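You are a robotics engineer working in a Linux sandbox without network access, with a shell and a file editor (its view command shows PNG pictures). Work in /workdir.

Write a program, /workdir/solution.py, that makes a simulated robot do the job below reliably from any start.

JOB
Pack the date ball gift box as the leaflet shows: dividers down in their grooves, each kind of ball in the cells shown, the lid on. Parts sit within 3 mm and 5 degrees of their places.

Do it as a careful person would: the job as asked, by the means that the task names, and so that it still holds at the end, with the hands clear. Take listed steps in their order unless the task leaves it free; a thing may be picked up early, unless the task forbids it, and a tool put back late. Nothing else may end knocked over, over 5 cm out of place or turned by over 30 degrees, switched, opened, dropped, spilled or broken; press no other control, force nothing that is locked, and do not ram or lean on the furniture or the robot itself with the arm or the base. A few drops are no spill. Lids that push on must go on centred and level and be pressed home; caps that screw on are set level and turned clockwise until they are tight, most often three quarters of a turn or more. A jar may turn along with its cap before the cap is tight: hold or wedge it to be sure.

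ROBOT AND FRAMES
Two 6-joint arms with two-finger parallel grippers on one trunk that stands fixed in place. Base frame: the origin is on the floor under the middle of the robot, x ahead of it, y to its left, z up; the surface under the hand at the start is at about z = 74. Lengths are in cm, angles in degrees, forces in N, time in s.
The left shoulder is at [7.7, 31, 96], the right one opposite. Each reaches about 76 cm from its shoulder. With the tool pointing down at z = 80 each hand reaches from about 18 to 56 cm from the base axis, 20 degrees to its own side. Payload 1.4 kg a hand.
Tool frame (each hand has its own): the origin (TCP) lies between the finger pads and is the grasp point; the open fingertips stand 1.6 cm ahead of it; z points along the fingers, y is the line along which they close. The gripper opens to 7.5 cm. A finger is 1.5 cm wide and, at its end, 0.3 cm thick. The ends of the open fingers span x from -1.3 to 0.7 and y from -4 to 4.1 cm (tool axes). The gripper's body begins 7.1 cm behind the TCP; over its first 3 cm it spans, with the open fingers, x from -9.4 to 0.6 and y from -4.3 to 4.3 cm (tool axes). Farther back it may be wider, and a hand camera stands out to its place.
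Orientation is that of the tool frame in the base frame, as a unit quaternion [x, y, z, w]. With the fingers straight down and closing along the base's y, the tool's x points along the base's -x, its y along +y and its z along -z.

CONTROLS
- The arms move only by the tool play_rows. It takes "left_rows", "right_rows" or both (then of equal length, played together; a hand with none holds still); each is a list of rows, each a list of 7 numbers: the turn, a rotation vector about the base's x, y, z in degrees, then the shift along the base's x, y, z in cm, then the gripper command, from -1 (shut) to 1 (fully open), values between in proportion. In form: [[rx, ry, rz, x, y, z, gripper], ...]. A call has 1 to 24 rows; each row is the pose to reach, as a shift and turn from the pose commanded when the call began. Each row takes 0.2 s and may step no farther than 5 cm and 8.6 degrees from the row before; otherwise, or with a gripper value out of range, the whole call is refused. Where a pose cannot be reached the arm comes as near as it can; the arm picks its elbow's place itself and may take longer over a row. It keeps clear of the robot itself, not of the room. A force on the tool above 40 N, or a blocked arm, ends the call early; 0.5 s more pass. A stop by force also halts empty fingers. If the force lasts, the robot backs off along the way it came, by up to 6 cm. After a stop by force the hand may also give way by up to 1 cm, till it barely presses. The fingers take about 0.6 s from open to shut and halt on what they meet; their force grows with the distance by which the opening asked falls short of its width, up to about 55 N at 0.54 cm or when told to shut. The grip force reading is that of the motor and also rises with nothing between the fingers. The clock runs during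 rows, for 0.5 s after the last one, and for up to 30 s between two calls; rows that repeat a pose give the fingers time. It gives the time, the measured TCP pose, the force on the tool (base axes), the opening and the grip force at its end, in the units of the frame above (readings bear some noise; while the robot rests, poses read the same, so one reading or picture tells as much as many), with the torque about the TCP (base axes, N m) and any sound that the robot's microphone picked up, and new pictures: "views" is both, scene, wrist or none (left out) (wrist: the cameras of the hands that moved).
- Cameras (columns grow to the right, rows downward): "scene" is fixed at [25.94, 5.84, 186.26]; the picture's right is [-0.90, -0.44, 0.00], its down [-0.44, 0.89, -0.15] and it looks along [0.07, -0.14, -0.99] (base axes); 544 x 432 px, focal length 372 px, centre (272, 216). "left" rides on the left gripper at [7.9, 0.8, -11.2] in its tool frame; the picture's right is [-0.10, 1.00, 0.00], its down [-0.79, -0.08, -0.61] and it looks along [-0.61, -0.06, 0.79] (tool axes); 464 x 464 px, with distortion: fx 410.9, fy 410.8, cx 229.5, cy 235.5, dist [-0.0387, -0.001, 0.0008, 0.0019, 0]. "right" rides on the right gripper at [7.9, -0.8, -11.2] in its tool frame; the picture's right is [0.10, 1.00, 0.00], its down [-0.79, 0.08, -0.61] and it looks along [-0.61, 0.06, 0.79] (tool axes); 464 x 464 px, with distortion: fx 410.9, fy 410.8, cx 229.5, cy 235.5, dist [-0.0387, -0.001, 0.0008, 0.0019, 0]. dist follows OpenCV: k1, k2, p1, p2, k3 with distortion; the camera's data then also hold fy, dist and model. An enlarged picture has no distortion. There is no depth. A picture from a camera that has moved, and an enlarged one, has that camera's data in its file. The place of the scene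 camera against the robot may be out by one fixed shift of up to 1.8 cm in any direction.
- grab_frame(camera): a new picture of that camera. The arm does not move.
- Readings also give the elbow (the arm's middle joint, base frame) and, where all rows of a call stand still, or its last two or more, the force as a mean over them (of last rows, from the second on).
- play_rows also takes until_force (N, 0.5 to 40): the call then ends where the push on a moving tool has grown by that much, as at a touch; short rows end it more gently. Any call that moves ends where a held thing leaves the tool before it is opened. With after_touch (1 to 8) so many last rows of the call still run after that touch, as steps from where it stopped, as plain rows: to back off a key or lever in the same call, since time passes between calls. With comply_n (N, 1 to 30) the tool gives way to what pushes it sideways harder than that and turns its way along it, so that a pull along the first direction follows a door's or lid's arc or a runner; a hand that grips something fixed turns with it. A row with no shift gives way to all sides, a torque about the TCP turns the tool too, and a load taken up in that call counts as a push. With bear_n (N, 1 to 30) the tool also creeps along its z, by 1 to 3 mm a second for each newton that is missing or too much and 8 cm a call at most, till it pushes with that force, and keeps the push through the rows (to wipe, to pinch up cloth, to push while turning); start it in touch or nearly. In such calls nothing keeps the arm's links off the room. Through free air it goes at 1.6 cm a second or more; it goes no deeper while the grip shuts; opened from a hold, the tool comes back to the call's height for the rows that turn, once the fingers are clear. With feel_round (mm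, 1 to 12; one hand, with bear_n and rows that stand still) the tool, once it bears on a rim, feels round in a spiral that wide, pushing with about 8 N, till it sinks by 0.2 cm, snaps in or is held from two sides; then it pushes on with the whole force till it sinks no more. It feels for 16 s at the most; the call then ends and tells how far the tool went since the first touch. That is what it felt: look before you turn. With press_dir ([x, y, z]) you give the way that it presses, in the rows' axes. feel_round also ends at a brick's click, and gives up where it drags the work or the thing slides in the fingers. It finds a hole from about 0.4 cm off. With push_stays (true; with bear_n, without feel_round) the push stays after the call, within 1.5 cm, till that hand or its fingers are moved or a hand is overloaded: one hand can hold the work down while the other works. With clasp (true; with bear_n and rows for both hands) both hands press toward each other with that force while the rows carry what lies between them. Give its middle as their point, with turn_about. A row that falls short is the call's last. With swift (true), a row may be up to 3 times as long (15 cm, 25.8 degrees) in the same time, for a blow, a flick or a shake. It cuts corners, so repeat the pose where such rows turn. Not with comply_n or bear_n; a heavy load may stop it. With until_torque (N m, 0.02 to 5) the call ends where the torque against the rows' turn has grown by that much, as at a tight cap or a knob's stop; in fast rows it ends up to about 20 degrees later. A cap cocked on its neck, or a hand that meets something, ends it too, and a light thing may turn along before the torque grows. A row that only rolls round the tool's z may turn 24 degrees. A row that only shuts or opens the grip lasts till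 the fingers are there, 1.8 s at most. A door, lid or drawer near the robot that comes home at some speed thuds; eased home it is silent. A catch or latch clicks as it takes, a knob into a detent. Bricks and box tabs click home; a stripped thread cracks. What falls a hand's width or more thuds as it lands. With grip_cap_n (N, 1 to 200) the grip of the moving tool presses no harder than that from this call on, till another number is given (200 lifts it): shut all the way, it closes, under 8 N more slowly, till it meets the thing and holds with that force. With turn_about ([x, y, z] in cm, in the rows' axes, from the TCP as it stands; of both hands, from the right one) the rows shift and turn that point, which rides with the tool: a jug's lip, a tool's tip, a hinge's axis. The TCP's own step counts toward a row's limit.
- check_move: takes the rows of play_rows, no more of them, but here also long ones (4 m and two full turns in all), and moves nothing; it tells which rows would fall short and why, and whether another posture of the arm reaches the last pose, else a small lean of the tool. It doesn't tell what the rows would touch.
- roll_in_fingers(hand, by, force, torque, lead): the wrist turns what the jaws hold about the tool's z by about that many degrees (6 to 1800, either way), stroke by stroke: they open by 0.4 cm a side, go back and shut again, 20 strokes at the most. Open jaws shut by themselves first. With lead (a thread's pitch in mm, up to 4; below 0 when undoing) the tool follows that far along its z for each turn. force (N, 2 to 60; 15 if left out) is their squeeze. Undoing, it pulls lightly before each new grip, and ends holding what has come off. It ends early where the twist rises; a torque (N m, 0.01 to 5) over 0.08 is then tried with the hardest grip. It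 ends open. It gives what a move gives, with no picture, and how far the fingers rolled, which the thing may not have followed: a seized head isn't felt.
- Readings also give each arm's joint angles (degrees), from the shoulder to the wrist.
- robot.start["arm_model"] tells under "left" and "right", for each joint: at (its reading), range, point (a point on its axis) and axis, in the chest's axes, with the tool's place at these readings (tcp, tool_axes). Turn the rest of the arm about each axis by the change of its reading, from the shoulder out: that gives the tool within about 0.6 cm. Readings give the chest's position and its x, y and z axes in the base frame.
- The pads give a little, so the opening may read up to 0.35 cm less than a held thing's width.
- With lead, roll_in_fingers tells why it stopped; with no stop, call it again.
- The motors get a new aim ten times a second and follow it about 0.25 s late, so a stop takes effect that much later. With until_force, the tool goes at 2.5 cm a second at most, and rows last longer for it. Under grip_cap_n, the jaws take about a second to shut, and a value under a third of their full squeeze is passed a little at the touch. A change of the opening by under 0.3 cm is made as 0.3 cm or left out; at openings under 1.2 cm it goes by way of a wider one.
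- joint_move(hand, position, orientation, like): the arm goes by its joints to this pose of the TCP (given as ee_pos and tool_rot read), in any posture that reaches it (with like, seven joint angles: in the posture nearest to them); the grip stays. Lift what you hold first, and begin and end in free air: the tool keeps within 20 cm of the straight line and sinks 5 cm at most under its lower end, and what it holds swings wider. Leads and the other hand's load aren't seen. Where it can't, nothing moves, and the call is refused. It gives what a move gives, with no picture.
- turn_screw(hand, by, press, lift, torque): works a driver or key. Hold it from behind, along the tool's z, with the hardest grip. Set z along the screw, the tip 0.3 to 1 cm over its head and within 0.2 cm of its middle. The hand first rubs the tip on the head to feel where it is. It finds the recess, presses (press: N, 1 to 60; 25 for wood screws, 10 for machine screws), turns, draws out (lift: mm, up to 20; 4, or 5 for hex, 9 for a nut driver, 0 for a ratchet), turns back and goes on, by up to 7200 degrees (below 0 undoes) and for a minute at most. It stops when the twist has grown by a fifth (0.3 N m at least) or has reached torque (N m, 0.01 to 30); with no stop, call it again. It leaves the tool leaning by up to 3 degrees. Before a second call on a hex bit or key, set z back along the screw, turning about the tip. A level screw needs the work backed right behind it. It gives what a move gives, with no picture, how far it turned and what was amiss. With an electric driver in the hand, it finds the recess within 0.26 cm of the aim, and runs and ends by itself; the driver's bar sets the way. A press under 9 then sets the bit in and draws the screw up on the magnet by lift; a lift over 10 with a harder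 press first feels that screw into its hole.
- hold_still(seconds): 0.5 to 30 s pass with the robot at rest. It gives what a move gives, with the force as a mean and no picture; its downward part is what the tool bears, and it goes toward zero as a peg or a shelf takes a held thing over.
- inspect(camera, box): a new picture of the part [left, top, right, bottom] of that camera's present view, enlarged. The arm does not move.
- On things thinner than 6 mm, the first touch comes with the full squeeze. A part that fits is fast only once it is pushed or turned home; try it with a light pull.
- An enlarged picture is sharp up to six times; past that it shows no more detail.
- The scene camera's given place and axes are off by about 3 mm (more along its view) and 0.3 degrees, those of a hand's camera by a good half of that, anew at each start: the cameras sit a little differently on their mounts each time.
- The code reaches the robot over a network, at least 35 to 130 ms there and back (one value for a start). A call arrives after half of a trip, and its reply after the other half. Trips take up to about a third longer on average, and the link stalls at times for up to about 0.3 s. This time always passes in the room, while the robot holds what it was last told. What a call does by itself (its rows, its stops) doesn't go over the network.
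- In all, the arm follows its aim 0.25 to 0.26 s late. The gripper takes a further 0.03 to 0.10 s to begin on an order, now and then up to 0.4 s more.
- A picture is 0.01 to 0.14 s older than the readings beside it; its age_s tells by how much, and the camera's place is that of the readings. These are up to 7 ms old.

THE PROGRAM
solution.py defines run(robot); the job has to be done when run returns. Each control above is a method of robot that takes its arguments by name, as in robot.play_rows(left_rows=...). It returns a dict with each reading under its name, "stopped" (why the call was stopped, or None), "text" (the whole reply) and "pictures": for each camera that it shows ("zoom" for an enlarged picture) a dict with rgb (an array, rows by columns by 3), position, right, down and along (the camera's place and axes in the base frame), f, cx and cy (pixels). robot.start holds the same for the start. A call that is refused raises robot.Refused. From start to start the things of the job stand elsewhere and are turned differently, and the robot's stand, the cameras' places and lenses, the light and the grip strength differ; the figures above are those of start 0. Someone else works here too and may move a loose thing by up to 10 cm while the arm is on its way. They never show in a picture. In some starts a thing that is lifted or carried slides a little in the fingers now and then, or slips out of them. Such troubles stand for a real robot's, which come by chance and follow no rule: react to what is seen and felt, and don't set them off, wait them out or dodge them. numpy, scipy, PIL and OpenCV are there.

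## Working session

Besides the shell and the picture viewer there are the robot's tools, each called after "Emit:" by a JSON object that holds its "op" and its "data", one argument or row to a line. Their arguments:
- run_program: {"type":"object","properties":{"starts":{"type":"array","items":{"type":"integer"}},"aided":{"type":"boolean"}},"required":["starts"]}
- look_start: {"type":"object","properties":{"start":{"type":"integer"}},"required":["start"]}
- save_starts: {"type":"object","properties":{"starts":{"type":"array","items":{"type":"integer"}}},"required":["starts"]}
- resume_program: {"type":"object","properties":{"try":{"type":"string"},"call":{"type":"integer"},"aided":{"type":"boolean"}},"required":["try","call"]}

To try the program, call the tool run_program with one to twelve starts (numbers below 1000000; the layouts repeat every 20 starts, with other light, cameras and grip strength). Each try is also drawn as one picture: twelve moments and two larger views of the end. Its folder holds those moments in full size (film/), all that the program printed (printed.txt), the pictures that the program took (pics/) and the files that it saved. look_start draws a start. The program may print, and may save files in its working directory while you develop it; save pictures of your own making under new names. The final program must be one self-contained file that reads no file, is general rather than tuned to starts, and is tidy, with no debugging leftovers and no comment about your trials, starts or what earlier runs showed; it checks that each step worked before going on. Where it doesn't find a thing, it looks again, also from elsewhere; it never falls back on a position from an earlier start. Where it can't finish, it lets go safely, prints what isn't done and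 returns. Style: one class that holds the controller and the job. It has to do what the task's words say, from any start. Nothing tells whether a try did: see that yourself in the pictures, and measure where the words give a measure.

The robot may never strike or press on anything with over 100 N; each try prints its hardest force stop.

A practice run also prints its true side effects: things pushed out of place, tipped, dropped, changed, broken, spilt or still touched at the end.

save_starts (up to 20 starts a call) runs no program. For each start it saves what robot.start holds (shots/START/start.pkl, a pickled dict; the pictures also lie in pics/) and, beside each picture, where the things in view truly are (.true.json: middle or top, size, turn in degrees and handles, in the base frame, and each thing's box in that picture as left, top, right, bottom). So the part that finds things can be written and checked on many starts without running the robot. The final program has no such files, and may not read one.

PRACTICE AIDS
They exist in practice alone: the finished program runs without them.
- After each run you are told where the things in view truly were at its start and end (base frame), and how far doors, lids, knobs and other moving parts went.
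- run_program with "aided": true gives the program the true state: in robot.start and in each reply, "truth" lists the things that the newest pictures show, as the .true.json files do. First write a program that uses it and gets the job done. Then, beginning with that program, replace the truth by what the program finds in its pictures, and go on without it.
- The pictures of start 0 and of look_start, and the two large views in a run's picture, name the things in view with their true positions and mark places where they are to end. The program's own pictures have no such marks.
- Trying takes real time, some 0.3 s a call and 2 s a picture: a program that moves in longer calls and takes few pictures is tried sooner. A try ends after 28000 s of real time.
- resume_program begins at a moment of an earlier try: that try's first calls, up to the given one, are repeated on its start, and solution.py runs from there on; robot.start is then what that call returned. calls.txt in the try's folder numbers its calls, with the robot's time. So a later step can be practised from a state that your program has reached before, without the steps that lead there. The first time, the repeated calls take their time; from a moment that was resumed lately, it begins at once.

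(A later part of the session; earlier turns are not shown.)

```bash
cd /workdir && cat src/e_arms.py
```

```text
class Packer:
    """The controller and the job."""

    def __init__(self, robot):
        self.robot = robot
        self.left, self.right = self.arms = [make_arm(robot.start, name) for name in ("left", "right")]
        self.box = body("box", box_shape(), frame((38, -5, TABLE_Z)), slack=RESTING_SLACK)
        self.lid = body("lid", lid_shape(), frame((55, -5, TABLE_Z + LID_REST)), slack=RESTING_SLACK)
        self.rack = body("rack", rack_shape(), frame((39, -28, TABLE_Z)), slack=RESTING_SLACK)
        self.dividers = [body("short divider" if k else "long divider", divider_shape(k == 0),
                              frame((0, -k * RACK_PITCH, RACK_TOP)), self.rack, RACKED_SLACK) for k in range(6)]
        self.balls, self.packed, self.vacated, self.failures, self.key = [], {}, [], [], None

    # ------------------------------------------------------------ moving

    def other(self, arm):
        return self.left if arm is self.right else self.right

    def note(self, reply):
        for arm in self.arms:
            sense(arm, reply)
        return reply

    def play(self, arm, poses, **options):
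        """Command these poses, a row each. Tells whether they were played to the end."""
        while len(poses):
            rows = [[*map(float, gap(arm.command, T)), 2 * arm.opening / FULL_OPENING - 1] for T in poses[:24]]
            reply = self.note(self.robot.play_rows(**{arm.name + "_rows": rows}, views="none", **options))
            arm.command, poses = poses[:24][-1], poses[24:]
            if reply["stopped"] or "out of reach" in reply["text"]:
                arm.command, arm.adrift = arm.read, True
                return False
        return True

    def grip(self, arm, opening, **cap):
        """Work the fingers. The joints are not led meanwhile, or they would creep on."""
        arm.opening = opening
        self.play(arm, paced(arm.command, [forward(arm, arm.q + arm.sag)[0]] * (8 if cap else 3)), **cap)

    def drive(self, arm, path, free):
        """Take the joints along a path. Each is led by its dead band, which free moves measure."""
        heading, turning_point, commands = np.zeros(6), arm.q, []
        for last, q in zip([arm.q, *path], path):
            onward = np.where(np.abs(q - last) > 0.015, np.sign(q - last), heading)
            heading, turning_point = onward, np.where(onward != heading, last, turning_point)
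            commands.append(q + arm.sag + heading * arm.drag)
        poses = [forward(arm, q)[0] for q in commands + [commands[-1]] * 2]
        if not self.play(arm, paced(arm.command, poses)):
            return False
        error = path[-1] - arm.q
        if free and arm.adrift:
            arm.command, arm.adrift = forward(arm, commands[-1] - error)[0], False
        elif free and np.abs(error).max() < 1.8:
            telling = (heading * (arm.q - turning_point) > 0.08) | (heading * error > 0)
            error = np.clip(error, -0.7, 0.7) * telling
            arm.sag = 0.98 * arm.sag + 0.3 * error
            arm.drag = np.clip(arm.drag + 0.2 * heading * error, 0.1, 1.8)
        return True

    def move(self, arm, goals, pace=2.5, free=True):
        """Straight lines through these poses of the hand, easing in at the last."""
        poses, last = [], arm.read
        for goal in goals:
            goal = read_pose(arm, goal)
            step = gap(last, goal)
            n = int(max(norm(step[3:]), norm(step[:3]) / 2.2) / pace) + 1
            poses += [moved(last, step * k / n) for k in range(1, n + 1)]
            last = goal
        poses[-1:] = [moved(last, -step / n * share) for share in (0.5, 0.2, 0.07, 0)]
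        path = [arm.q]
        for T in poses:
            path.append(inverse(arm, T, path[-1])[0])
        return self.drive(arm, path[1:], free)

    def shift_joints(self, arm, step, free=True):
        """A small move of some joints. Those that have too short a way take a run-up; the shoulder ends sinking."""
        goal, heading = arm.q + step, np.sign(step)
        heading[SHOULDER] = abs(heading[SHOULDER])
        back = step - heading * np.maximum(heading * step, JOINT_RUN_UP)
        if np.abs(back).max() > 0.01:
            self.drive(arm, [arm.q + back], free)
        run = heading * np.maximum(heading * (goal - arm.q), 0)
        return self.drive(arm, [arm.q + run * (1 - left ** 2) for left in np.linspace(1, 0, 8)[1:]], free)

    def sink(self, arm, angle):
        """Lower the hand by the shoulder alone, pushing a little harder where it stops short."""
        goal = arm.q[SHOULDER] + angle
        for extra in (0, 0.3, 0.7):
            if arm.q[SHOULDER] < goal - 0.25:
                self.shift_joints(arm, np.eye(6)[SHOULDER] * (goal + extra - arm.q[SHOULDER]), False)

    def nudge(self, arm, goal, points, levelling=0.5, free=True):
        """A fine move that brings these points of the hand where the goal has them, with as few joints as will do.

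        What the shoulder alone could make good counts little. The points' differences in height count by levelling.
        """
        J, now = forward(arm, arm.q)[1], apply(arm.hand.local, points)
        effects = [J[3:] + np.radians(1) * np.cross(J[:3].T, r).T for r in now - arm.hand.local[:3, 3]]
        table = np.dstack([effects, apply(goal, points) - now])
        height = table[:, 2].mean(0)
        table = (table - table[..., SHOULDER, None] * height / height[SHOULDER]) * [[1], [1], [levelling]]
        table = np.vstack([*table, 0.4 * height, 0.03 * np.c_[J[:3], gap(arm.hand.local, goal)[:3]]])
        options = []
        for used in product((0, 1), repeat=6):
            effect = table[:, :6] * used
            step = np.linalg.lstsq(effect, table[:, 6], rcond=None)[0] * used
            scatter = ((effect * (JOINT_SCATTER + 0.04 * np.abs(step))) ** 2).sum()
            options.append((norm(effect @ step - table[:, 6]) ** 2 + 0.7 * scatter, step))
        return self.shift_joints(arm, min(options[1:], key=lambda option: option[0])[1], free)

    def bear(self, arm, goal, force, point):
        """Push down at a point, on the way to a pose as read: each joint is led by as much as its load bends it."""
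        J, q = forward(arm, arm.q)[1], inverse(arm, goal, arm.q, -5)[0]
        lever = (point - arm.hand.local[:3, 3]) / 100
        torques = np.degrees(J[3:].T @ -UP) / 100 + J[:3].T @ np.cross(lever, -UP)
        lead = np.degrees(force * torques / JOINT_STIFFNESS) + arm.drag * np.sign(np.round(q - arm.q, 1))
        steps = np.linspace(inverse(arm, arm.command, arm.q, -5)[0], q + arm.sag + lead, 5)[[1, 2, 3, 4, 4, 4]]
        return self.play(arm, paced(arm.command, [forward(arm, step)[0] for step in steps]))

    def travel(self, arm, goal, site, height=88.0):
        """Rise, cross to another site at a safe height, and sink to the goal. If the trunk is in the way, go out first."""
        arm.site, arm.bias = site, arm.biases.get(site, arm.bias)
        for outward in (0, 5):
            arm.hand.local = true_pose(arm, arm.read)
            start = frame((outward, 0, 0)) @ arm.hand.local
            way = [start] * bool(outward) + [raised(T, max(0, height - T[2, 3])) for T in (start, goal)]
            if self.move(arm, way + [goal], 3.0):
                return True
            if body_gap(arm, arm.read) > 0:
                break
        return False

    def park(self, arm):
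        self.travel(arm, tool_frame((25, 52 * arm.side, 100)), "park", 98)

    def miss(self, arm, goal):
        """How far the arm falls short of a pose."""
        return inverse(arm, read_pose(arm, goal), rest_angles(arm, goal), 4.0)[1]

    def clearance(self, arm, goal, other_goal):
        """The gap between the arms when this one is at its goal and the other at the other."""
        (a, ra), (b, rb) = (arm_spheres(one, inverse(one, T, rest_angles(one, T))[0])
                            for one, T in ((arm, goal), (self.other(arm), other_goal)))
        return (norm(a[:, None] - b) - ra[:, None] - rb).min()

    def strain(self, arm, poses, bend=95):
        """How ill these poses suit an arm: 100 and more is out of reach, and a stretched elbow is set less exactly."""
        reached = [inverse(arm, read_pose(arm, T), rest_angles(arm, T), 4.0) for T in poses]
        cramped = max(0, -min(body_gap(arm, read_pose(arm, T)) for T in poses))
        return max(100 + miss if miss > 0.3 else max(0, bend - q[ELBOW]) for q, miss in reached) + cramped * (10 + 15 * cramped)

    # ------------------------------------------------------------ looking

    def view_of(self, arm, picture):
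        arm.read = camera_frame(picture) @ inv(arm.hand.mount)
        arm.q, arm.hand.local = inverse(arm, arm.read, arm.q, -5)[0], true_pose(arm, arm.read)
        hands = [a.hand for a in self.arms]
        held = [part for part in self.dividers + [self.lid] if any(part.parent is hand for hand in hands)]
        return make_view(picture, arm.hand, hands, held + [ball for ball in self.balls if ball.parent is not None])

    def snap(self, arm):
        return self.view_of(arm, self.robot.grab_frame(camera=arm.name)["pictures"][arm.name])

    def zoom(self, arm, points, margin=1.5):
        """An enlarged picture of these points, with a margin in cm."""
        camera = aimed(arm.lens)
        pixels, depth = project(camera, points)
        half = min(np.ptp(pixels, axis=0).max() / 2 + margin * camera.f[0] / depth.min(), 231)
        middle = np.clip((pixels.min(0) + pixels.max(0)) / 2, half, 463 - half)
        reply = self.robot.inspect(camera=arm.name, box=[int(v) for v in np.r_[middle - half, middle + half]])
        return self.view_of(arm, reply["pictures"]["zoom"])

    def with_load(self, part):
        """A part, and the dividers and the lid that sit in or on it."""
        return [part] + [other for other in self.dividers + [self.lid] if other.parent is part]

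    def settle(self, views, parts, reaches=(1.0, 0.5, 0.25, 0.15), least=0.55):
        """Fit models to pictures. Where all of them are well matched, learn from that where the hands are."""
        bodies = parts + [view.eye for view in views]
        before = [b.local for b in bodies]
        fit(views, parts, reaches)
        if any(view.share < least or view.found < 25 for view in views):
            for b, local in zip(bodies, before):
                b.local = local
            return False
        for arm in self.arms:
            if any(view.eye is arm.hand for view in views):
                arm.bias = arm.biases[arm.site] = swing(arm, arm.read).T @ gap(arm.read, arm.hand.local)
        return True

    def recognise(self, arm, part, afar=False):
        """Find a part in the hand's picture. From close by a small offset is the hand's error, a large one a moved part."""
        view, parts, expected = self.snap(arm), self.with_load(part), part.local
        hand, doubt = arm.hand.local, 0 if afar else 2.0 if arm.site in arm.biases else 6.0
        share, relative, load = 0.6, None, [p.local for p in parts[1:]]
        for span, turn_by, step in [(20, 30, 1.0)] if afar else [(5, 6, 0.7), (13, 35, 1.0)]:
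            for _, pose in seek(aimed(view), parts, span, turn_by, step) if share < 0.7 else ():
                part.local = pose
                fit([view], parts, (1.6, 1.0, 0.5), rigid=True)
                fit([view], parts, (1.0, 1.0, 0.5, 0.25))
                if view.share > share and view.found > 40:
                    share, relative, load = view.share, inv(arm.hand.local) @ part.local, [p.local for p in parts[1:]]
                for thing, local in zip([arm.hand] + parts, [hand, expected] + load):
                    thing.local = local
        if relative is None:
            return False
        level = np.r_[np.degrees(np.cross((hand @ relative)[:3, 2], UP)), 0, 0, 0]
        seen = moved(hand, level) @ relative
        if part.slack == FALLEN_SLACK:
            part.local = hand @ relative
        elif norm(seen[:2, 3] - expected[:2, 3]) > doubt or abs(yaw_of(seen) - yaw_of(expected)) > 1 + 1.5 * doubt:
            part.local = frame((*seen[:2, 3], expected[2, 3]), yaw_of(seen))
        arm.hand.local = part.local @ inv(relative)
        if not self.settle([view], parts, (0.3, 0.15)):
            part.local, arm.hand.local = expected, hand
            return False
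        part.seen = True
        return True

    def outlook(self, arm, target, angles, others=()):
        """The first pose, of (bearing, elevation, range), that sees the target, clear of the other hand's poses."""
        options = []
        for heading, elevation, distance in angles:
            T = viewpoint(arm, target, heading, elevation, distance)
            crowding = max([0] + [ARM_GAP - self.clearance(arm, T, other) for other in others])
            options.append((max(self.miss(arm, T) - 0.3, 0) + crowding, T))
            if options[-1][0] == 0:
                break
        return min(options, key=lambda option: option[0])[1]

    def face(self, arm, target, site, elevation, distance):
        """Turn the hand's camera on a target, from straight behind it if the arm reaches that."""
        radial = bearing(target - arm.base)
        angles = [(share * radial, elevation - less, distance - less / 4) for less in (0, 8, 16) for share in (0, 0.5, 1)]
        self.travel(arm, self.outlook(arm, target, angles), site)

    def find(self, arm, part):
        """Look at a whole part from close by, so that the hand knows where it is. If need be, search from afar first."""
        centre = part.shape.points.mean(0)
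        for shift in [None] * part.seen + [(0, 0, 0), (0, -13, 0), (0, 13, 0), (-8, 0, 0), (8, 0, 0)]:
            if shift:
                guess, part.local = part.local, frame(shift) @ part.local
                self.face(arm, apply(part.local, centre), "afar", 50, 46)
                if not self.recognise(arm, part, True):
                    part.local = guess
                    continue
            self.face(arm, apply(part.local, centre), part.name, 60, 35)
            if self.recognise(arm, part):
                return
        raise RuntimeError(f"the {part.name} was not found")
```

```bash
cd /workdir && cat src/f_job.py
```

```text
    # ------------------------------------------------------------ setting a part into or onto the box

    def offset(self, part, place):
        """How far the key points of a part are from where this place on the box has them, in the place's axes."""
        return apply(inv(self.box.local @ place) @ pose_of(part), part.shape.ends) - part.shape.ends

    def watch(self, arm, part, coarse=False):
        """Both cameras look at the box and at the part that the hand holds over it."""
        has_edges, ends = len(part.shape.points) > 0, apply(pose_of(part), part.shape.ends)
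        views = [self.snap(arm), self.zoom(self.other(arm), ends, 3.5 if has_edges else 9)]
        reaches = (1.6, 1.0, 0.5, 0.25, 0.15) if coarse else (0.6, 0.3, 0.15)
        if has_edges:
            return self.settle(views, self.with_load(self.box) + [part], reaches, 0.4) and part.share > 0.4
        if not self.settle(views, self.with_load(self.box), reaches):
            return False
        if part.kind is not None:
            centre, match = trace(views, ends[0], 0.8 if coarse else 0.4)
            part.share = match.sum()
            if match[0] > 0.15:
                part.local[:3, 3] = apply(inv(pose_of(part.parent)), centre)
        return True

    def station(self, arm, over, target, bearings):
        """Bring the other hand to where it sees a point of the box from the side, clear of the arm's pose over it."""
        watcher, stands = self.other(arm), ((35, 36), (42, 38), (35, 42), (42, 46))
        angles = [(yaw_of(self.box.local) + a, rise, far) for a in bearings for rise, far in stands]
        others = [raised(self.box.local @ over, height) for height in (-1, 6)]
        goal = self.outlook(watcher, apply(self.box.local, target), angles, others)
        if norm(gap(watcher.hand.local, goal)[3:]) > 1.5:
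            self.travel(watcher, goal, "watch")

    def bring(self, arm, part, entry, target, bearings):
        """Carry a part over its entry, till both cameras have it and the box in sight."""
        watcher = self.other(arm)
        for attempt in range(4):
            over, order = entry @ inv(part.local), np.roll(bearings, -attempt)
            if attempt:
                self.park(arm)
                self.find(watcher, self.box)
            if watcher.site == "watch":
                self.station(arm, over, target, order)
            elif watcher.site != "park":
                self.park(watcher)
            before = self.box.local
            self.travel(arm, raised(before @ over, 2.5), "box", (before @ over)[2, 3] + 4)
            if watcher.site != "watch":
                self.station(arm, over, target, order)
            if not self.holds(arm):
                return False
            seen = self.recognise(watcher, self.box)
            if seen and norm(gap(before, self.box.local)[3:]) < 1.5 and self.watch(arm, part, True):
                return True
        return False

    def holds(self, arm):
        return arm.hand.width > arm.least_width

    def landing(self, arm, part, entry):
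        """The shoulder turn that lowers a held part to the height of entry, and its offsets from entry there."""
        before, hand = self.offset(part, entry), arm.hand.local
        arm.hand.local = moved(hand, forward(arm, arm.q)[1][:, SHOULDER])
        rate = self.offset(part, entry) - before
        arm.hand.local = hand
        angle = -before[:, 2].mean() / rate[:, 2].mean()
        return angle, before + angle * rate

    def line_up(self, arm, part, entry, tolerance):
        """Nudge a part till the shoulder alone would lower it into its entry. The last word is the cameras'."""
        seen = True
        for patience in range(24):
            error = np.abs(self.landing(arm, part, entry)[1]).max(0) / tolerance / (1 + 0.07 * patience)
            if not (0.4 < self.offset(part, entry)[:, 2].mean() < 1.2 and error.max() < 1):
                swing_down = forward(arm, arm.q)[1][:, SHOULDER]
                goal = moved(self.box.local @ entry @ inv(part.local), swing_down * 0.75 / swing_down[5])
                seen = False
                if not self.nudge(arm, goal, apply(part.local, part.shape.ends), 0.5 if error[2] < 1 else 2):
                    break
            elif seen:
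                return True
            elif not (seen := self.watch(arm, part)):
                break
        return False

    def enter(self, arm, part, entry, tolerance):
        """Line a part up just over its entry and lower it, again and again till all its ends are past the rim."""
        for _ in range(8):
            if not self.line_up(arm, part, entry, tolerance):
                return False
            per_cm, height = -1 / forward(arm, arm.q)[1][5, SHOULDER], np.inf
            while self.over_rim(part) < height - 0.1:
                height = self.over_rim(part)
                self.sink(arm, (height + 0.4) * per_cm)
                if not self.watch(arm, part):
                    return False
                if self.over_rim(part) < -0.15:
                    return True
            rise = np.eye(6)[SHOULDER] * (0.75 - self.offset(part, entry)[:, 2].mean()) * per_cm
            self.drive(arm, [arm.q - rise * k / 3 for k in (1, 2, 3)], True)
            if not self.watch(arm, part):
                return False
        return False

    def over_rim(self, part):
        """How far the highest end of a part is above the rim."""
        return apply(pose_of(part), part.shape.ends)[:, 2].max() - self.box.local[2, 3] - RIM

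    def press(self, arm, part, place):
        """Level a part and push it straight down, harder only where it sticks, till it is home. Then take the push off."""
        start = read_pose(arm, levelled(pose_of(part)) @ inv(part.local))
        force, way = 2, self.offset(part, place)[:, 2].mean()
        while force < 35:
            sunk = start[2, 3] - arm.read[2, 3]
            if not self.bear(arm, raised(start, -sunk - 0.4), force, pose_of(part)[:3, 3]):
                break
            if start[2, 3] - arm.read[2, 3] < sunk + 0.2:
                force += 3
            if start[2, 3] - arm.read[2, 3] > way - 0.3:
                if not self.watch(arm, part) or self.offset(part, place)[:, 2].max() < 0.12:
                    break
        self.bear(arm, arm.read, 0, pose_of(part)[:3, 3])

    def back_off(self, arm, height=4.5):
        self.move(arm, [raised(arm.hand.local, height)])

    def clasp(self, arm, force, least_width):
        """Shut the fingers. If they meet nothing of this width, open them again and back off."""
        opening, arm.pickup, arm.least_width = arm.opening, arm.hand.local, least_width
        self.grip(arm, 0, grip_cap_n=force)
        if self.holds(arm):
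            return True
        self.grip(arm, opening)
        self.back_off(arm)
        return False

    def let_go(self, arm, part, room, parent, slack=None):
        self.grip(arm, arm.hand.width + room)
        attach(part, parent, slack)
        arm.pickup = None
        self.back_off(arm)

    def pinch(self, arm, part, grasp):
        """Take the lid by its knob, or a divider by its faces, which turn it into line with the pads."""
        arm.opening, parts = (4.4, [part]) if part is self.lid else (2.4, self.with_load(part.parent))
        for step, height in enumerate((3.5, 0, 0, 0)):
            goal = raised((pose_of(part) if part is self.lid else levelled(pose_of(part), 0.4)) @ grasp, height)
            if step < 2:
                arrived = self.move(arm, [goal])
            elif (np.abs(apply(inv(goal), arm.hand.local[:3, 3])) > (0.4, 0.12, 0.25)).any():
                arrived = self.nudge(arm, goal, np.zeros((1, 3)), free=False)
            else:
                break
            if not (arrived and self.settle([self.snap(arm)], parts, least=0.35) and part.share > 0.35):
                self.back_off(arm)
                return False
        if not self.clasp(arm, FULL_GRIP, 1.5 if part is self.lid else 0.1):
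            return False
        if part is self.lid:
            attach(part, arm.hand, KNOB_SLACK)
        else:
            part.local = part.local @ frame(roll=-np.degrees(np.arcsin(pose_of(part)[2, 1])))
            attach(part, arm.hand, PINCHED_SLACK)
            held = inv(part.local)
            part.local = inv(tool_frame(held[:3, 3] * [1, 0, 1], 0, np.degrees(np.arctan2(held[0, 2], -held[2, 2]))))
        return True

    def fetch(self, arm, part, grasp, entry, target, bearings, tolerance):
        """Take a divider or the lid and set it into its entry. One that slips away is sought and taken again."""
        origin = part.parent, part.local, part.slack
        for _ in range(8):
            if part.parent is not arm.hand:
                self.find(arm, part.parent or part)
                if not self.pinch(arm, part, grasp):
                    continue
                self.back_off(arm)
            if self.bring(arm, part, entry, target, bearings) and self.enter(arm, part, entry, tolerance):
                return
            if not self.holds(arm):
                if part is self.lid:
                    origin = None, frame((pose_of(part) + origin[1])[:3, 3] * (0.5, 0.5, 0) + (TABLE_Z + 1.5) * UP), FALLEN_SLACK
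                (part.parent, part.local, part.slack), arm.pickup = origin, None
        raise RuntimeError(f"the {part.name} could not be {'set in' if part.parent is arm.hand else 'taken'}")

    def seat(self, arm, part, grasp, place):
        """Press a part home, let go and look whether it is down. If not, take it and press again."""
        for _ in range(3):
            self.press(arm, part, place)
            self.let_go(arm, part, 1.1, self.box, GROOVED_SLACK)
            part.local[:2, 3] = place[:2, 3]
            seen = self.settle([self.snap(one) for one in self.arms], self.with_load(self.box), (0.6, 0.3, 0.15), 0.45)
            if seen and part.share > 0.5 and self.offset(part, place)[:, 2].max() < 0.2:
                part.local, part.slack = place, SEATED_SLACK
                return
            if not self.pinch(arm, part, grasp):
                break
        raise RuntimeError(f"the {part.name} is not down in its place")

    def set_divider(self, k):
        arm, divider = self.right, self.dividers[k]
        place = frame((0, PITCH * (k - 3), FLOOR)) if k else frame((0, 0, FLOOR), 90)
        pitch = -np.degrees(CARD_HEAD_START / np.ptp(divider.shape.ends))
        entry = raised(place, CARD_HEIGHT) @ frame(yaw=-pitch * slant(arm, self.box.local @ place)[1], pitch=pitch)
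        target, bearings = ((0, place[1, 3], 3.8), (-70, -55, -40)) if k else ((0, 4, 3.8), (-25, -40, -10))
        grasps = [tip_frame((-PITCH / 2, 0, CARD_HEIGHT - 1.15), 0, tilt) for tilt in range(0, 36, 5)]
        costs = [self.strain(arm, [raised(self.box.local @ place @ grasp, h) for h in (2, 5)]) for grasp in grasps]
        grasp = grasps[np.argmin(costs + 2.5 * np.arange(len(costs)))]
        self.fetch(arm, divider, grasp, entry, target, bearings, (0.08, 0.07, 0.15))
        self.seat(arm, divider, grasp, place)

    def close_lid(self):
        lid, knob, options = self.lid, np.array([0, 0, LID_HEIGHT + KNOB_HEIGHT - 0.55]), []
        for arm, tilt in product(self.arms, range(0, 36, 7)):
            grasp = holding(knob, KNOB_IN_HAND, bearing(self.box.local[:3, 3] - arm.base) - yaw_of(self.box.local), tilt)
            costs = [self.strain(arm, [raised(T @ grasp, h) for h in (0, 5)], bend)
                     for T, bend in ((lid.local, 55), (raised(self.box.local, RIM), 95))]
            options.append((sum(costs) + 0.5 * tilt, arm, grasp))
        _, arm, grasp = min(options, key=lambda option: option[0])
        pitch, roll = np.degrees(LID_HEAD_START / np.ptp(lid.shape.ends[:, :2], axis=0))
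        entry = frame((0, 0, RIM + LID_HEAD_START / 2), 0, pitch, arm.side * roll)
        self.park(self.other(arm))
        self.fetch(arm, lid, grasp, entry, (0, 0, RIM), arm.side * np.array([45, 60, 30]), (0.1, 0.1, 0.2))
        self.seat(arm, lid, grasp, frame((0, 0, FLOOR)))
```

```bash
cd /workdir && cat src/c_vision.py; cat devtail.py
```

```text
# ---------------------------------------------------------------- pictures

def camera_frame(picture):
    T = np.eye(4)
    T[:3, :3] = Rot.from_matrix(np.c_[picture["right"], picture["down"], picture["along"]]).as_matrix()
    T[:3, 3] = picture["position"]
    return T


def make_view(picture, eye, hands=(), clutter=()):
    """A picture, with the body that its camera rides on, and the hands and things that may block its sight."""
    view = Bag(rgb=np.asarray(picture["rgb"], np.float32), eye=eye, hands=hands, clutter=clutter,
               dist=picture.get("dist"), f=np.array([picture["f"], picture.get("fy", picture["f"])], float),
               centre=np.array([picture["cx"], picture["cy"]]) - 0.5)
    return aimed(view)


def aimed(view):
    """Bring the camera's pose and the mask of the grippers up to date."""
    view.pose = pose_of(view.eye) @ view.eye.mount
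    view.blind = np.zeros(view.rgb.shape[:2], np.uint8)
    for hand in view.hands:
        for corners in gripper_hulls(hand.width, hand is view.eye):
            pixels, depth = project(view, apply(hand.local, corners))
            if depth.min() > 1:
                cv2.fillConvexPoly(view.blind, cv2.convexHull(pixels.astype(np.int32)), 255)
    return view


def project(view, points):
    """Pixels and depths of points given in the base frame."""
    p = (np.asarray(points, float) - view.pose[:3, 3]) @ view.pose[:3, :3]
    xy = p[..., :2] / np.maximum(p[..., 2:], 0.01)
    if view.dist is not None:
        k1, k2, p1, p2 = view.dist[:4]
        x, y = np.clip(xy[..., 0], -1.5, 1.5), np.clip(xy[..., 1], -1.5, 1.5)
        r2 = x * x + y * y
        k = 1 + k1 * r2 + k2 * r2 * r2
        xy = np.stack([x * k + 2 * p1 * x * y + p2 * (r2 + 2 * x * x),
                       y * k + 2 * p2 * x * y + p1 * (r2 + 2 * y * y)], -1)
    return xy * view.f + view.centre, p[..., 2]


def rays(view, pixels):
    xy = (np.asarray(pixels, float).reshape(-1, 2) - view.centre) / view.f
    if view.dist is not None:
        xy = cv2.undistortPoints(xy[:, None], np.eye(3), np.asarray(view.dist, float))[:, 0]
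    return unit(np.c_[xy, np.ones(len(xy))] @ view.pose[:3, :3].T)


def at_height(view, pixels, z):
    eye, sight = view.pose[:3, 3], rays(view, pixels)
    return eye + sight * ((z - eye[2]) / np.minimum(sight[:, 2], -1e-3))[:, None]


def inside(view, pixels, margin=0):
    h, w = view.rgb.shape[:2]
    return ((pixels >= margin) & (pixels <= np.array([w - 1, h - 1]) - margin)).all(-1)


def sample(image, pixels):
    flat = np.clip(pixels.reshape(-1, 2), -9, 9999).astype(np.float32)
    grid = np.vstack([flat, np.zeros((1024 - len(flat) % 1024, 2), np.float32)]).reshape(-1, 1024, 2)
    out = cv2.remap(image, grid, None, cv2.INTER_LINEAR, borderMode=cv2.BORDER_REPLICATE)
    return out.reshape((-1,) + image.shape[2:])[:len(flat)].reshape(pixels.shape[:-1] + image.shape[2:])


def tones(rgb):
    """Redness, warmth and log brightness of colours."""
    r, g, b = rgb[..., 0] + 4, rgb[..., 1] + 4, rgb[..., 2] + 4
    return np.stack([(r - g) / (r + g), (r - b) / (r + b), np.log(r + g + b)], -1)


def is_red(t):
    return (t[..., 0] > 0.3) & (t[..., 1] < t[..., 0] + 0.18)


def is_wood(t):
    return (t[..., 1] > 0.14) & (t[..., 1] > t[..., 0] + 0.06)


def cast(origin, dirs, parts):
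    """What rays meet first: the distance, the stuff, and the axis of the face."""
    dist, stuff, face = np.full(len(dirs), 1e3), np.full(len(dirs), PLAIN), np.full(len(dirs), 2)
    for part in parts:
        pose, b = pose_of(part), part.shape.blocks.astype(np.float32)
        o, d = apply(inv(pose), origin).astype(np.float32), (dirs @ pose[:3, :3]).astype(np.float32)
        d = 1 / np.where(np.abs(d) < 1e-7, 1e-7, d)
        t0, t1 = d * (b[:, :3].min(0) - o), d * (b[:, 3:6].max(0) - o)
        some = np.flatnonzero(np.minimum(t0, t1).max(1) < np.maximum(t0, t1).min(1))
        t0, t1 = (d[some].T[:, :, None] * (corner - o).T[:, None] for corner in (b[:, :3], b[:, 3:6]))
        near = np.minimum(t0, t1)
        enter = near.max(0)
        enter = np.where((enter < np.maximum(t0, t1).min(0)) & (enter > 0), enter, 1e4)
        rows, first = np.arange(len(some)), enter.argmin(1)
        hit = enter[rows, first] < dist[some]
        rows, first, some = rows[hit], first[hit], some[hit]
        dist[some], stuff[some], face[some] = enter[rows, first], b[first, 6], near[:, rows, first].argmax(0)
    return dist, stuff, face


def subset(bag, keep):
    return Bag(**{name: value[keep] for name, value in vars(bag).items()})


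def edges(view, parts):
    """The edges that a view should show, and the step of tone expected across each."""
    eye, found = view.pose[:3, 3], []
    solids = parts + [thing for thing in view.clutter if not any(thing is part for part in parts)]
    for i, part in enumerate(parts):
        s, pose = part.shape, pose_of(part)
        sight = unit(s.points - apply(inv(pose), eye))
        side = np.cross(sight, s.axes)
        facing = (sight * s.outward < 0).sum(1)
        outline = unit(side) * np.sign((side * s.outward).sum(1))[:, None]
        rounded = s.points + s.bevel[:, None] * (np.where(facing[:, None] == 1, outline, unit(s.outward)) - s.outward)
        e = Bag(sharp=apply(pose, s.points), point=apply(pose, rounded), side=unit(side) @ pose[:3, :3].T,
                along=s.axes @ pose[:3, :3].T, span=s.span, own=s.stuff, part=np.full(len(side), i))
        found.append(subset(e, (facing > 0) & (norm(side) > 0.15)))
    e = Bag(**{name: np.concatenate([vars(f)[name] for f in found]) for name in vars(found[0])})
    e.pixel, e.depth = project(view, e.point)
    e = subset(e, inside(view, e.pixel, 4) & (e.depth > 3) & (sample(view.blind, e.pixel) == 0))
    e = subset(e, cast(eye, unit(e.sharp - eye), solids)[0] > norm(e.sharp - eye) - 0.06)
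    e.scale, far = view.f[0] / e.depth, norm(e.sharp - eye)
    off = e.side * np.maximum(0.04, 1.2 / e.scale)[:, None]
    (d0, s0, f0), (d1, s1, f1) = (cast(eye, unit(e.sharp + s * off - eye), solids) for s in (-1, 1))
    seen = ((d0 < far + 0.6) & (s0 == e.own)) | ((d1 < far + 0.6) & (s1 == e.own))
    seen &= (np.minimum(d0, d1) > far - 0.6) & (s0 != BLANK) & (s1 != BLANK)
    recess = (f0 == f1) & (f0 != 2) & (s0 == WOOD) & (np.abs(d0 - d1) > 0.22)
    e.tone = np.select([(s0 == RED) != (s1 == RED), s0 != s1, (f0 != f1) | recess], [0, 1, 2], -1)
    e.sign = np.select([e.tone == 0, e.tone == 1, recess], [2 * (s1 == RED) - 1, 2 * (s1 == WOOD) - 1, np.sign(d0 - d1)],
                       1 * (f1 == 2) - 1 * (f0 == 2))
    e.stuff = np.c_[s0, s1]
    e = subset(e, seen & (e.tone >= 0))
    tangent = (project(view, e.point + 0.05 * e.along)[0] - e.pixel) / 0.05
    e.normal = unit(tangent)[:, ::-1] * [1, -1]
    e.normal *= np.sign(((project(view, e.point + 0.05 * e.side)[0] - e.pixel) * e.normal).sum(1))[:, None]
    e.half = unit(tangent) * np.minimum(0.35 * e.span * norm(tangent), 9)[:, None]
    return e


def measure(view, e, reach):
    """Up to three offsets across each edge, within reach, where the picture has the expected step."""
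    r = int(np.clip(reach * np.median(e.scale), 2, 60)) + 3
    across, rows = np.arange(-r, r + 1), np.arange(len(e.pixel))
    line = e.pixel[:, None] + across[None, :, None] * e.normal[:, None]
    colour = sample(view.rgb, line[:, :, None] + np.linspace(-1, 1, 7)[:, None] * e.half[:, None, None]).mean(2)
    slope = norm(colour[:, 2:] - colour[:, :-2])
    before, at, after = slope[:, 1:-3], slope[:, 2:-2], slope[:, 3:-1]
    t = tones(colour)
    sides = t[:, 1:-5], t[:, 5:-1]
    step = (sides[1] - sides[0])[rows, :, e.tone]
    step = np.where(e.sign[:, None] == 0, np.abs(step), step * e.sign[:, None]) / STEP_NEEDED[e.tone, None]
    good = (at > before) & (at >= after) & (at > 5) & (step > 1) & inside(view, line[:, 3:-3], 3)
    good &= sample(view.blind, line[:, 3:-3]) == 0
    for side, other, stuff in zip(sides, sides[::-1], e.stuff.T[:, :, None]):
        good &= np.select([stuff == RED, stuff == WOOD, e.tone[:, None] == 1],
                          [is_red(side), is_wood(side), side[..., 1] < 0.55 * other[..., 1]], True)
    offset = across[3:-3] + 0.5 * (before - after) / np.minimum(before - 2 * at + after, -1e-6)
    merit = np.where(good, at * np.minimum(step, 2), 0)
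    best = np.argsort(-merit, axis=1)[:, :3]
    merit, offset = merit[rows[:, None], best], offset[rows[:, None], best]
    return np.where(merit > 0.3 * merit[:, :1], offset, 1e3)


def fit(views, parts, reaches, rigid=False):
    """Move the parts and the cameras, each within its slack, till the models lie on the pictures' edges.

    With rigid, the parts that ride on the first stay as they are on it.
    Each part and view is told how many of its edge points were found, and what share of the expected ones.
    """
    free = [view.eye for view in views] + (parts[:1] if rigid else parts)
    bodies = list({id(b): b for b in free if b.slack is not None}.values())
    start = [b.local.copy() for b in bodies]
    stiff = np.diag(1 / np.concatenate([b.slack for b in bodies]) ** 2)
    for item in parts + views:
        item.found, item.share = 0, 0.0
    for reach in reaches:
        rows = []
        for k, view in enumerate(views):
            e = edges(aimed(view), parts)
            e = subset(e, (e.tone < 2) | (reach < 0.4) | ((e.span < 0.65) & (reach < 1.2)))
            if not len(e.pixel):
                continue
            offsets = measure(view, e, reach)
            lateral = ((e.pixel - view.centre) / view.f * e.normal).sum(1)
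            pull = np.c_[e.normal, -lateral] * e.scale[:, None] @ view.pose[:3, :3].T
            columns = []
            for b in bodies:
                T = pose_of(b)
                share = np.array([rides_on(p, b) for p in parts], float)[e.part] - rides_on(view.eye, b)
                twist = np.radians(1) * np.cross(e.point - T[:3, 3], pull)
                columns.append(share[:, None] * np.c_[twist @ T[:3, :3], pull @ T[:3, :3]])
            rows.append((np.hstack(columns), offsets, e.scale, e.part, np.full(len(offsets), k), e.tone))
        if not rows:
            return
        J, offsets, scale, owner, source, tone = (np.concatenate(column) for column in zip(*rows))
        drift = np.concatenate([gap(np.eye(4), inv(T) @ b.local) for b, T in zip(bodies, start)])
        x = np.zeros(len(drift))
        for shrink in (1.5, 1.2, 1.0, 0.8, 0.65, 0.5, 0.4, 0.4):
            miss = offsets - (J @ x)[:, None]
            miss = miss[np.arange(len(miss)), np.abs(miss).argmin(1)]
            weight = np.clip(1 - (miss / np.maximum(reach * shrink * scale, 1.2)) ** 2, 0, 1) ** 2
            weight /= 0.5 ** 2 + (max(0.03, 0.3 * reach) * scale) ** 2
            x = np.linalg.solve(J.T @ (J * weight[:, None]) + stiff, J.T @ (weight * (miss + J @ x)) - stiff @ drift)
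        for b, step in zip(bodies, x.reshape(-1, 6)):
            b.local = b.local @ moved(np.eye(4), step)
    counted = np.where(np.array([part.name == "box" for part in parts])[owner], tone > 0, tone < 2)
    for items, index in ((parts, owner), (views, source)):
        for i, item in enumerate(items):
            item.found = int((counted & (index == i) & (weight > 0)).sum())
            item.share = item.found / max((counted & (index == i)).sum(), 1)
    for view in views:
        aimed(view)


def step_maps(view, spread):
    """For redness and warmth and twelve directions: whether the picture has such a step close by."""
    t = tones(cv2.GaussianBlur(view.rgb, (0, 0), 0.8))
    kernel = cv2.getStructuringElement(cv2.MORPH_ELLIPSE, (2 * spread + 1,) * 2)
    maps = []
    for k, kind in enumerate((is_red(t), is_wood(t))):
        dx, dy = (cv2.Sobel(np.ascontiguousarray(t[..., k]), cv2.CV_32F, *order) for order in ((1, 0), (0, 1)))
        strength = np.clip(np.hypot(dx, dy) / (3 * STEP_NEEDED[k]) - 0.4, 0, 1)
        strength *= cv2.dilate(kind.astype(np.uint8), np.ones((5, 5), np.uint8))
        angle = np.degrees(np.arctan2(dy, dx))
        for direction in range(0, 360, 30):
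            near = cv2.dilate(strength * (np.abs(wrap(angle - direction)) < 27), kernel)
            maps.append(cv2.GaussianBlur(near, (0, 0), 0.5 * spread))
    return np.array(maps)


def seek(view, parts, span, swing, step):
    """Level poses of a group of parts, within span and swing of the first one's, that suit the outlines best."""
    pose = pose_of(parts[0])
    e = edges(aimed(view), parts)
    e = subset(e, e.tone < 2)
    if len(e.pixel) < 15:
        return []
    e = subset(e, np.unique(np.linspace(0, len(e.pixel) - 1, 140).astype(int)))
    maps = step_maps(view, int(np.clip(0.5 * step * np.median(e.scale), 1, 12)))
    shifts = np.array(list(product(np.arange(-span, span + 1e-6, step), repeat=2)))
    shifts = np.c_[shifts, np.zeros(len(shifts))]
    results = []
    for yaw in np.linspace(-swing, swing, 2 * int(swing / (4 * step)) + 3):
        about = frame(pose[:3, 3], yaw) @ frame(-pose[:3, 3])
        points = apply(about, e.point)
        tangent = project(view, apply(about, e.point + 0.05 * e.along))[0] - project(view, points)[0]
        angle = bearing((e.normal * e.sign[:, None]).T) + bearing(tangent.T) - bearing(e.half.T)
        pixel = project(view, points + shifts[:, None])[0]
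        within = inside(view, pixel)
        x, y = np.moveaxis(np.where(within[..., None], pixel + 0.5, 0).astype(int), -1, 0)
        score = (maps[12 * e.tone + np.round(angle / 30).astype(int) % 12, y, x] * within).mean(1)
        results += [(score[k], frame(shifts[k]) @ about @ pose) for k in np.argsort(-score)[:40]]
    best = []
    for score, T in sorted(results, key=lambda result: -result[0]):
        if len(best) < 3 and all(norm(T[:3, 3] - other[:3, 3]) > 1.5 for _, other in best):
            best.append((score, T))
    return best



# ---- development harness
import pickle, time, copy, os
np.set_printoptions(precision=2, suppress=True, linewidth=170)
_N = [0]
_P = [None]
def draw(view, parts, k=1):
    im = cv2.resize(view.rgb.astype(np.uint8), None, fx=k, fy=k, interpolation=cv2.INTER_CUBIC)
    e = edges(aimed(view), parts)
    for p, h, t in zip(e.pixel, e.half, e.tone):
        a, b = ((p - 0.5 * h + .5) * k - .5) * 16, ((p + 0.5 * h + .5) * k - .5) * 16
        cv2.line(im, tuple(a.astype(int)), tuple(b.astype(int)), [(0, 255, 0), (0, 0, 255), (0, 255, 255)][t], 1, cv2.LINE_AA, 4)
    return im
_fit = fit
def fit(views, parts, reaches, *a, **k):
    n = _N[0] = _N[0] + 1
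    keep = [v.rgb for v in views]
    for v in views: v.rgb = v.rgb.astype(np.uint8)
    pickle.dump((views, parts, reaches, a, k), open(f'fit{n:03d}.pkl', 'wb'))
    for v, r in zip(views, keep): v.rgb = r
    before = [v.eye.local for v in views]; t = time.process_time()
    out = _fit(views, parts, reaches, *a, **k)
    print(f' fit{n:03d} c{_P[0].robot.n} {time.process_time()-t:.1f}s', ' '.join(f'{p.name[:3]}:{p.found}/{p.share:.2f}' for p in parts[:1]+parts[1:][-1:]),
          *[f'{v.eye.name[0]}={v.share:.2f}{gap(b, v.eye.local)}' for b, v in zip(before, views)])
    cv2.imwrite(f'fit{n:03d}.jpg', np.hstack([draw(v, parts) for v in views if v.rgb.shape[0] == 464])[..., ::-1])
    return out
class Spy:
    def __init__(s, robot): s.r, s.start, s.Refused, s.n, s.log = robot, robot.start, robot.Refused, 0, []
    def __getattr__(s, name):
        def call(**kw):
            if name == 'play_rows' and s.__dict__.get('drop') is not None:
                key = [k for k in kw if k.endswith('_rows')][0]; rows = kw[key] = [list(r) for r in kw[key]]
                far = np.array([norm(np.array(r[3:5])) for r in rows])
                if far[-1] > 5 and rows[0][6] == -1:
                    k = int(np.argmax(far >= s.drop * far[-1])); s.drop = None; print('DROP at row', k, 'of', len(rows))
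                    for r in rows[max(k - 1, 0):k + 1]: r[6] = 0.6
            r = getattr(s.r, name)(**kw); s.n += 1
            if r.get('stopped') or 'out of reach' in r['text']: print(' !!', s.n, name, r['stopped'], [l for l in r['text'].split('\n') if 'reach' in l or 'stop' in l])
            s.log.append((name, kw, {k: v for k, v in r.items() if k != 'pictures'}))
            if 'left_ee_pos' in r: s.last = r
            if r.get('truth'):
                s.truth = r['truth']; s.box = [b for b in s.truth if b['name'] == 'wooden gift box'] or s.__dict__.get('box')
            return r
        return call
_drive = Packer.drive
def drive(self, arm, path, free):
    q0 = arm.q; ok = _drive(self, arm, path, free)
    if VERBOSE: print(f'  {arm.name[0]} c{self.robot.n} dq{path[-1]-q0} err{arm.q-path[-1]} xyz{(arm.read-forward(arm,path[-1])[0])[:3,3]}', 'sd', round(arm.sag[1],2), round(arm.drag[1],2))
    return ok
Packer.drive = drive
VERBOSE = True
_offset, _landing, _bear = Packer.offset, Packer.landing, Packer.bear
def true_offset(P, part, place):
    t = getattr(P.robot, '__dict__', {}).get('truth') or []
    box = P.robot.__dict__.get('box')
    if not box or part.kind is None: return []
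    B = frame((*box[0]['centre'][:2], 74), wrap(box[0]['yaw'] + 90, 180)) @ place
    c = [apply(inv(B), b['centre']) for b in t if 'ball' in b['name']]
    return ['true', min(c, key=norm)] if c and min(map(norm, c)) < 3 else []
def offset(self, part, place):
    import sys
    o = _offset(self, part, place); who = sys._getframe(1).f_code.co_name
    if who not in ('landing', 'line_up', 'enter'): print(who, o.ravel(), *true_offset(self, part, place))
    return o
def landing(self, *a):
    import sys
    r = _landing(self, *a)
    if sys._getframe(1).f_code.co_name == 'line_up': print('align', round(r[0], 2), r[1].ravel())
    return r
def bear(self, arm, goal, force, point):
    r = _bear(self, arm, goal, force, point); print('bear', force, np.array(self.robot.last[arm.name + '_ft_force']), gap(goal, arm.read)); return r
Packer.offset, Packer.landing, Packer.bear = offset, landing, bear
_sink = Packer.sink
def sink(self, arm, angle):
    _sink(self, arm, angle); self.sunk = True
_watch = Packer.watch
def watch(self, arm, part, coarse=False):
    r = _watch(self, arm, part, coarse)
    if self.__dict__.pop('sunk', 0) and part.kind is None:
        loc = inv(self.box.local) @ pose_of(part); k = [d is part for d in self.dividers]
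        pl = frame((0, 0, RIM)) if part is self.lid else frame((0, 0, RIM), 90) if k[0] else frame((0, PITCH * (k.index(True) - 3), RIM))
        print('enter', _offset(self, part, pl).ravel(), r)
    if not r: print('watch failed')
    return r
Packer.sink, Packer.watch = sink, watch
_take, _let, _survey = Packer.take_ball, Packer.let_go, Packer.survey
def take_ball(self, arm, ball, tilt):
    print('take', arm.name, KINDS[ball.kind], ball.local[:3, 3], tilt); ok = _take(self, arm, ball, tilt)
    print('took', ok, 'width', arm.hand.width, 'force', self.robot.last[arm.name + '_finger_force'], 'in hand', ball.local[:3, 3]); return ok
def survey(self):
    _survey(self); print('surveyed', len(self.loose()), [(b.kind, *b.local[:2, 3].round().astype(int).tolist()) for b in self.loose()])
Packer.take_ball, Packer.survey = take_ball, survey
_gather, _rescue = Packer.gather, Packer.rescue
def gather(self, ball, cell, headings):
    print('gather', cell, ball.local[:3, 3] - CELLS[cell]); arm = _gather(self, ball, cell, headings)
    if arm: print('gathered', arm.name, arm.hand.width, np.array(self.robot.last[arm.name + '_ft_force']), 'tips', apply(inv(self.box.local) @ arm.hand.local, [(0.5, 0, 1.6), (-0.8, 0, 1.6)]).ravel() - np.tile(CELLS[cell], 2))
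    return arm
def rescue(self):
    checkpoint(self); print('== rescue'); return _rescue(self)
Packer.gather, Packer.rescue = gather, rescue
_pin = pinpoint
def pinpoint(guess, spread, sightings):
    c = _pin(guess, spread, sightings); print(' pin', c, 'seen', *[s - c for e, s in sightings[-2:]]); return c
def keep(P, tag, view):
    v = copy.deepcopy(view); v.rgb = v.rgb.astype(np.uint8)
    pickle.dump(v, open(f'view_{tag}_{P.robot.n:03d}.pkl', 'wb'))
def checkpoint(P):
    r, P.robot = P.robot, None
    pickle.dump((vars(P), _N[0]), open(f'state{r.n:03d}.pkl', 'wb')); P.robot = r
    print('== checkpoint', r.n)
def wrapped(name):
    f = getattr(Packer, name)
    def g(self, *a, **k):
        checkpoint(self); print('==', name, *[x for x in a if isinstance(x, (int, str, tuple, np.integer))])
        return f(self, *a, **k)
    setattr(Packer, name, g)
for _n in CHECKS:
    if hasattr(Packer, _n): wrapped(_n)
def run(robot):
    import sys
    out, sys.stdout = sys.stdout, open('dev.txt', 'w', buffering=1)
    spy = Spy(robot)
    try:
        if RESUME:
            P = _P[0] = Packer.__new__(Packer); P.packed = {}; state, _N[0] = pickle.load(open(RESUME, 'rb')); vars(P).update(state); P.robot = spy
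            for a in P.arms: vars(a).setdefault('least_width', 0)
            spy.n = int(RESUME[-7:-4])
        else:
            P = _P[0] = Packer(spy)
        exec(SCRIPT, {**globals(), "P": P}) if SCRIPT else P.pack()
    except Exception as e:
        import traceback; traceback.print_exc(file=sys.stdout); print('FAILED', repr(e), file=out)
    finally:
        pickle.dump(spy.log, open('log.pkl', 'wb'))
        sys.stdout = out
        print(*[l for l in open('dev.txt') if l.startswith('Stopped')], 'cpu', round(time.process_time()), 'calls', spy.n)
_spot = spot_balls
def spot_balls(view, near=None, span=0.0):
    r = _spot(view, near, span)
    if near is not None and not r:
        view.near = near.copy(), span; keep(_P[0], 'miss', view); print('missed', _P[0].robot.n)
    return r
```

```bash
cd /workdir && ls runs | tail -12; cat summ.py; grep -nE "take|took|surveyed|rests|missed|!!|==" runs/038_start50/dev.txt | head -90
```

```text
034_start22
035_start22
036_start22
037_start22
038_start40
038_start44
038_start47
038_start48
038_start50
038_start52
038_start53
038_start54
"""python3 summ.py run[_start] ... : a few lines per try"""
import sys,re,glob,numpy as np
for a in sys.argv[1:]:
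  r,*st=a.split('_')
  for d in sorted(glob.glob(f'/workdir/runs/{int(r):03d}_start{st[0] if st else "*"}')):
    try: t=open(d+'/dev.txt').read()
    except Exception: continue
    M=re.findall(r'== checkpoint (\d+)\n== (\S+) ?(.*)',t); Bd=re.split(r'== checkpoint \d+\n',t)[1:]
    end=max(map(int,re.findall(r' c(\d+) ',t) or [0])); out=[]
    for k,(m,body) in enumerate(zip(M,Bd)):
        L=body.split('\n'); c=lambda p: sum(l.startswith(p) for l in L)
        n=(int(M[k+1][0]) if k+1<len(M) else end)-int(m[0])
        b=[int(l.split()[1]) for l in L if l.startswith('bear')]
        s=f"{m[0]}:{ {'set_divider':'D','place_ball':'B','close_lid':'LID','relay':'R'}.get(m[1],m[1])}{m[2].split()[-1] if m[2] else ''}"
        arm=[l.split()[1][0] for l in L if l.startswith('take ')]
        if m[1]=='place_ball' and arm: s+=arm[0]+m[2].split()[0]
        s+=f'({n}'+(f' p{c("enter")}' if c('enter')>1 else '')+(f' {max(b)}N' if b else '')+(f' !{c(" !!")}' if c(' !!') else '')+(' miss' if c('took False') else '')+(' DROP' if c('DROP') else '')+(' wf' if c('watch failed') else '')
        for l in L:
            if l.startswith('rests'):
                v=[np.array(x.split(),float) for x in re.findall(r'\[([^\]]*)\]',l)]; s+=' '+'/'.join(f'{np.hypot(*x[:2]):.2f}' for x in v)
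        out.append(s+')')
    print(d.split('/')[-1],' '.join(out))
    for l in t.split('\n'):
        if l.startswith('Stopped'): print('  ',l[:110])
    if 'Traceback' in t: print('  ',t.strip().split('\n')[-1])
44:== checkpoint 15
45:== set_divider 0
133:== checkpoint 67
134:== set_divider 1
178:== checkpoint 97
179:== set_divider 2
229:== checkpoint 133
230:== set_divider 3
272:== checkpoint 162
273:== set_divider 4
317:== checkpoint 193
318:== set_divider 5
377:surveyed 12 [(1, 44, 21), (1, 44, 15), (3, 32, 15), (3, 32, 22), (2, 23, 35), (1, 24, 26), (2, 29, 28), (0, 38, 27), (2, 26, 21), (3, 30, 34), (1, 39, 22), (0, 43, 35)]
378:== checkpoint 236
379:== place_ball 7 0
381:take left coconut [38.47 27.11 75.85] 7
395:took True width 3.22 force 5.6 in hand [-0.24  0.    1.04]
414:rests 1.1936105926209413 [-0.05  0.08  0.05] true [0.03 0.12 0.  ]
415:== checkpoint 264
416:== place_ball 14 1
417:take left plain date [44.19 15.27 75.85] 14
425:took True width 3.1 force 4.5 in hand [-0.13  0.    1.09]
451:rests 0.8173696522074537 [-0.04  0.15  0.05]
452:== checkpoint 291
453:== place_ball 21 2
454:take left sesame [25.8  21.1  75.85] 21
468:took True width 3.25 force 2.2 in hand [-0.1   0.    1.07]
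488:rests 1.0222365974706564 [-0.21  0.16  0.05] true [-0.23  0.2   0.  ]
489:== checkpoint 319
490:== place_ball 35 3
492:take right pistachio [31.88 15.47 75.85] 35
500:took True width 3.25 force 3.0 in hand [-0.31  0.    1.21]
527:rests 1.0189716629453103 [ 0.03 -0.1   0.05]
528:== checkpoint 348
529:== place_ball 35 4
531:take left coconut [43.33 35.29 75.85] 35
539:took True width 3.28 force 1.2 in hand [-0.17  0.    1.1 ]
562:rests 1.0748367924581221 [-0.13 -0.04  0.05] true [-0.12 -0.07  0.  ]
563:== checkpoint 374
564:== place_ball 35 5
566:take right plain date [23.78 26.19 75.85] 35
574:took True width 3.22 force 2.2 in hand [0.07 0.   1.03]
596:rests 0.6871994468079715 [ 0.05 -0.17  0.05] true [-0.01 -0.2   0.  ]
597:== checkpoint 401
598:== place_ball 0 6
600:take left sesame [28.95 27.83 75.85] 0
608:took True width 3.25 force 3.4 in hand [-0.26  0.    1.11]
627:rests 1.071593004030258 [-0.11  0.    0.05] true [-0.01  0.    0.  ]
628:== checkpoint 423
629:== place_ball 7 7
630:take left pistachio [32.36 21.52 75.85] 7
638:took True width 3.28 force 1.9 in hand [-0.29  0.    0.96]
657:rests 0.9219635734675795 [-0.11  0.16  0.05] true [-0.07  0.19  0.  ]
658:== checkpoint 444
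659:== place_ball 28 9
660:take left plain date [38.76 21.76 75.85] 28
670:took True width 3.22 force 2.4 in hand [-0.03  0.    1.09]
710:rests 1.1499413508767593 [-0.12  0.04  0.05] true [-0.14  0.14  0.  ]
711:== checkpoint 483
712:== place_ball 28 10
713:take left sesame [23.02 35.1  75.85] 28
724:took True width 3.28 force 2.2 in hand [-0.13  0.    1.08]
747:rests 1.039388204484985 [-0.07 -0.07  0.05]
748:== checkpoint 512
749:== place_ball 35 11
750:take left pistachio [29.91 33.72 75.85] 35
760: !! 524 play_rows stopped in row 3 (left hand): the held thing left the tool; the commanded pose is now the measured one ['stopped in row 3 (left hand): the held thing left the tool; the commanded pose is now the measured one']
762:took False width 2.2 force 0.0 in hand [-0.18  0.    1.2 ]
774:surveyed 2 [(3, 30, 34), (1, 44, 21)]
775:== checkpoint 531
776:== place_ball 35 11
778:take left pistachio [30.11 33.86 75.85] 35
786:took True width 3.28 force 1.4 in hand [-0.03  0.    1.2 ]
822:rests 0.8129567881536188 [-0.06 -0.21  0.05] true [-0.04 -0.22  0.  ]
833:surveyed 1 [(1, 44, 21)]
844:surveyed 1 [(1, 44, 21)]
855:surveyed 1 [(1, 44, 21)]
866:surveyed 1 [(1, 44, 21)]
877:surveyed 1 [(1, 44, 21)]
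888:surveyed 2 [(1, 44, 21), (2, 55, -10)]
899:surveyed 1 [(1, 44, 21)]
910:surveyed 1 [(1, 44, 21)]
921:surveyed 2 [(1, 44, 21), (2, 55, -10)]
932:surveyed 1 [(1, 44, 21)]
943:surveyed 1 [(1, 44, 21)]
954:surveyed 1 [(1, 44, 21)]
955:Stopped: not all balls could be found and taken. Not done: the near row, the lid.
```

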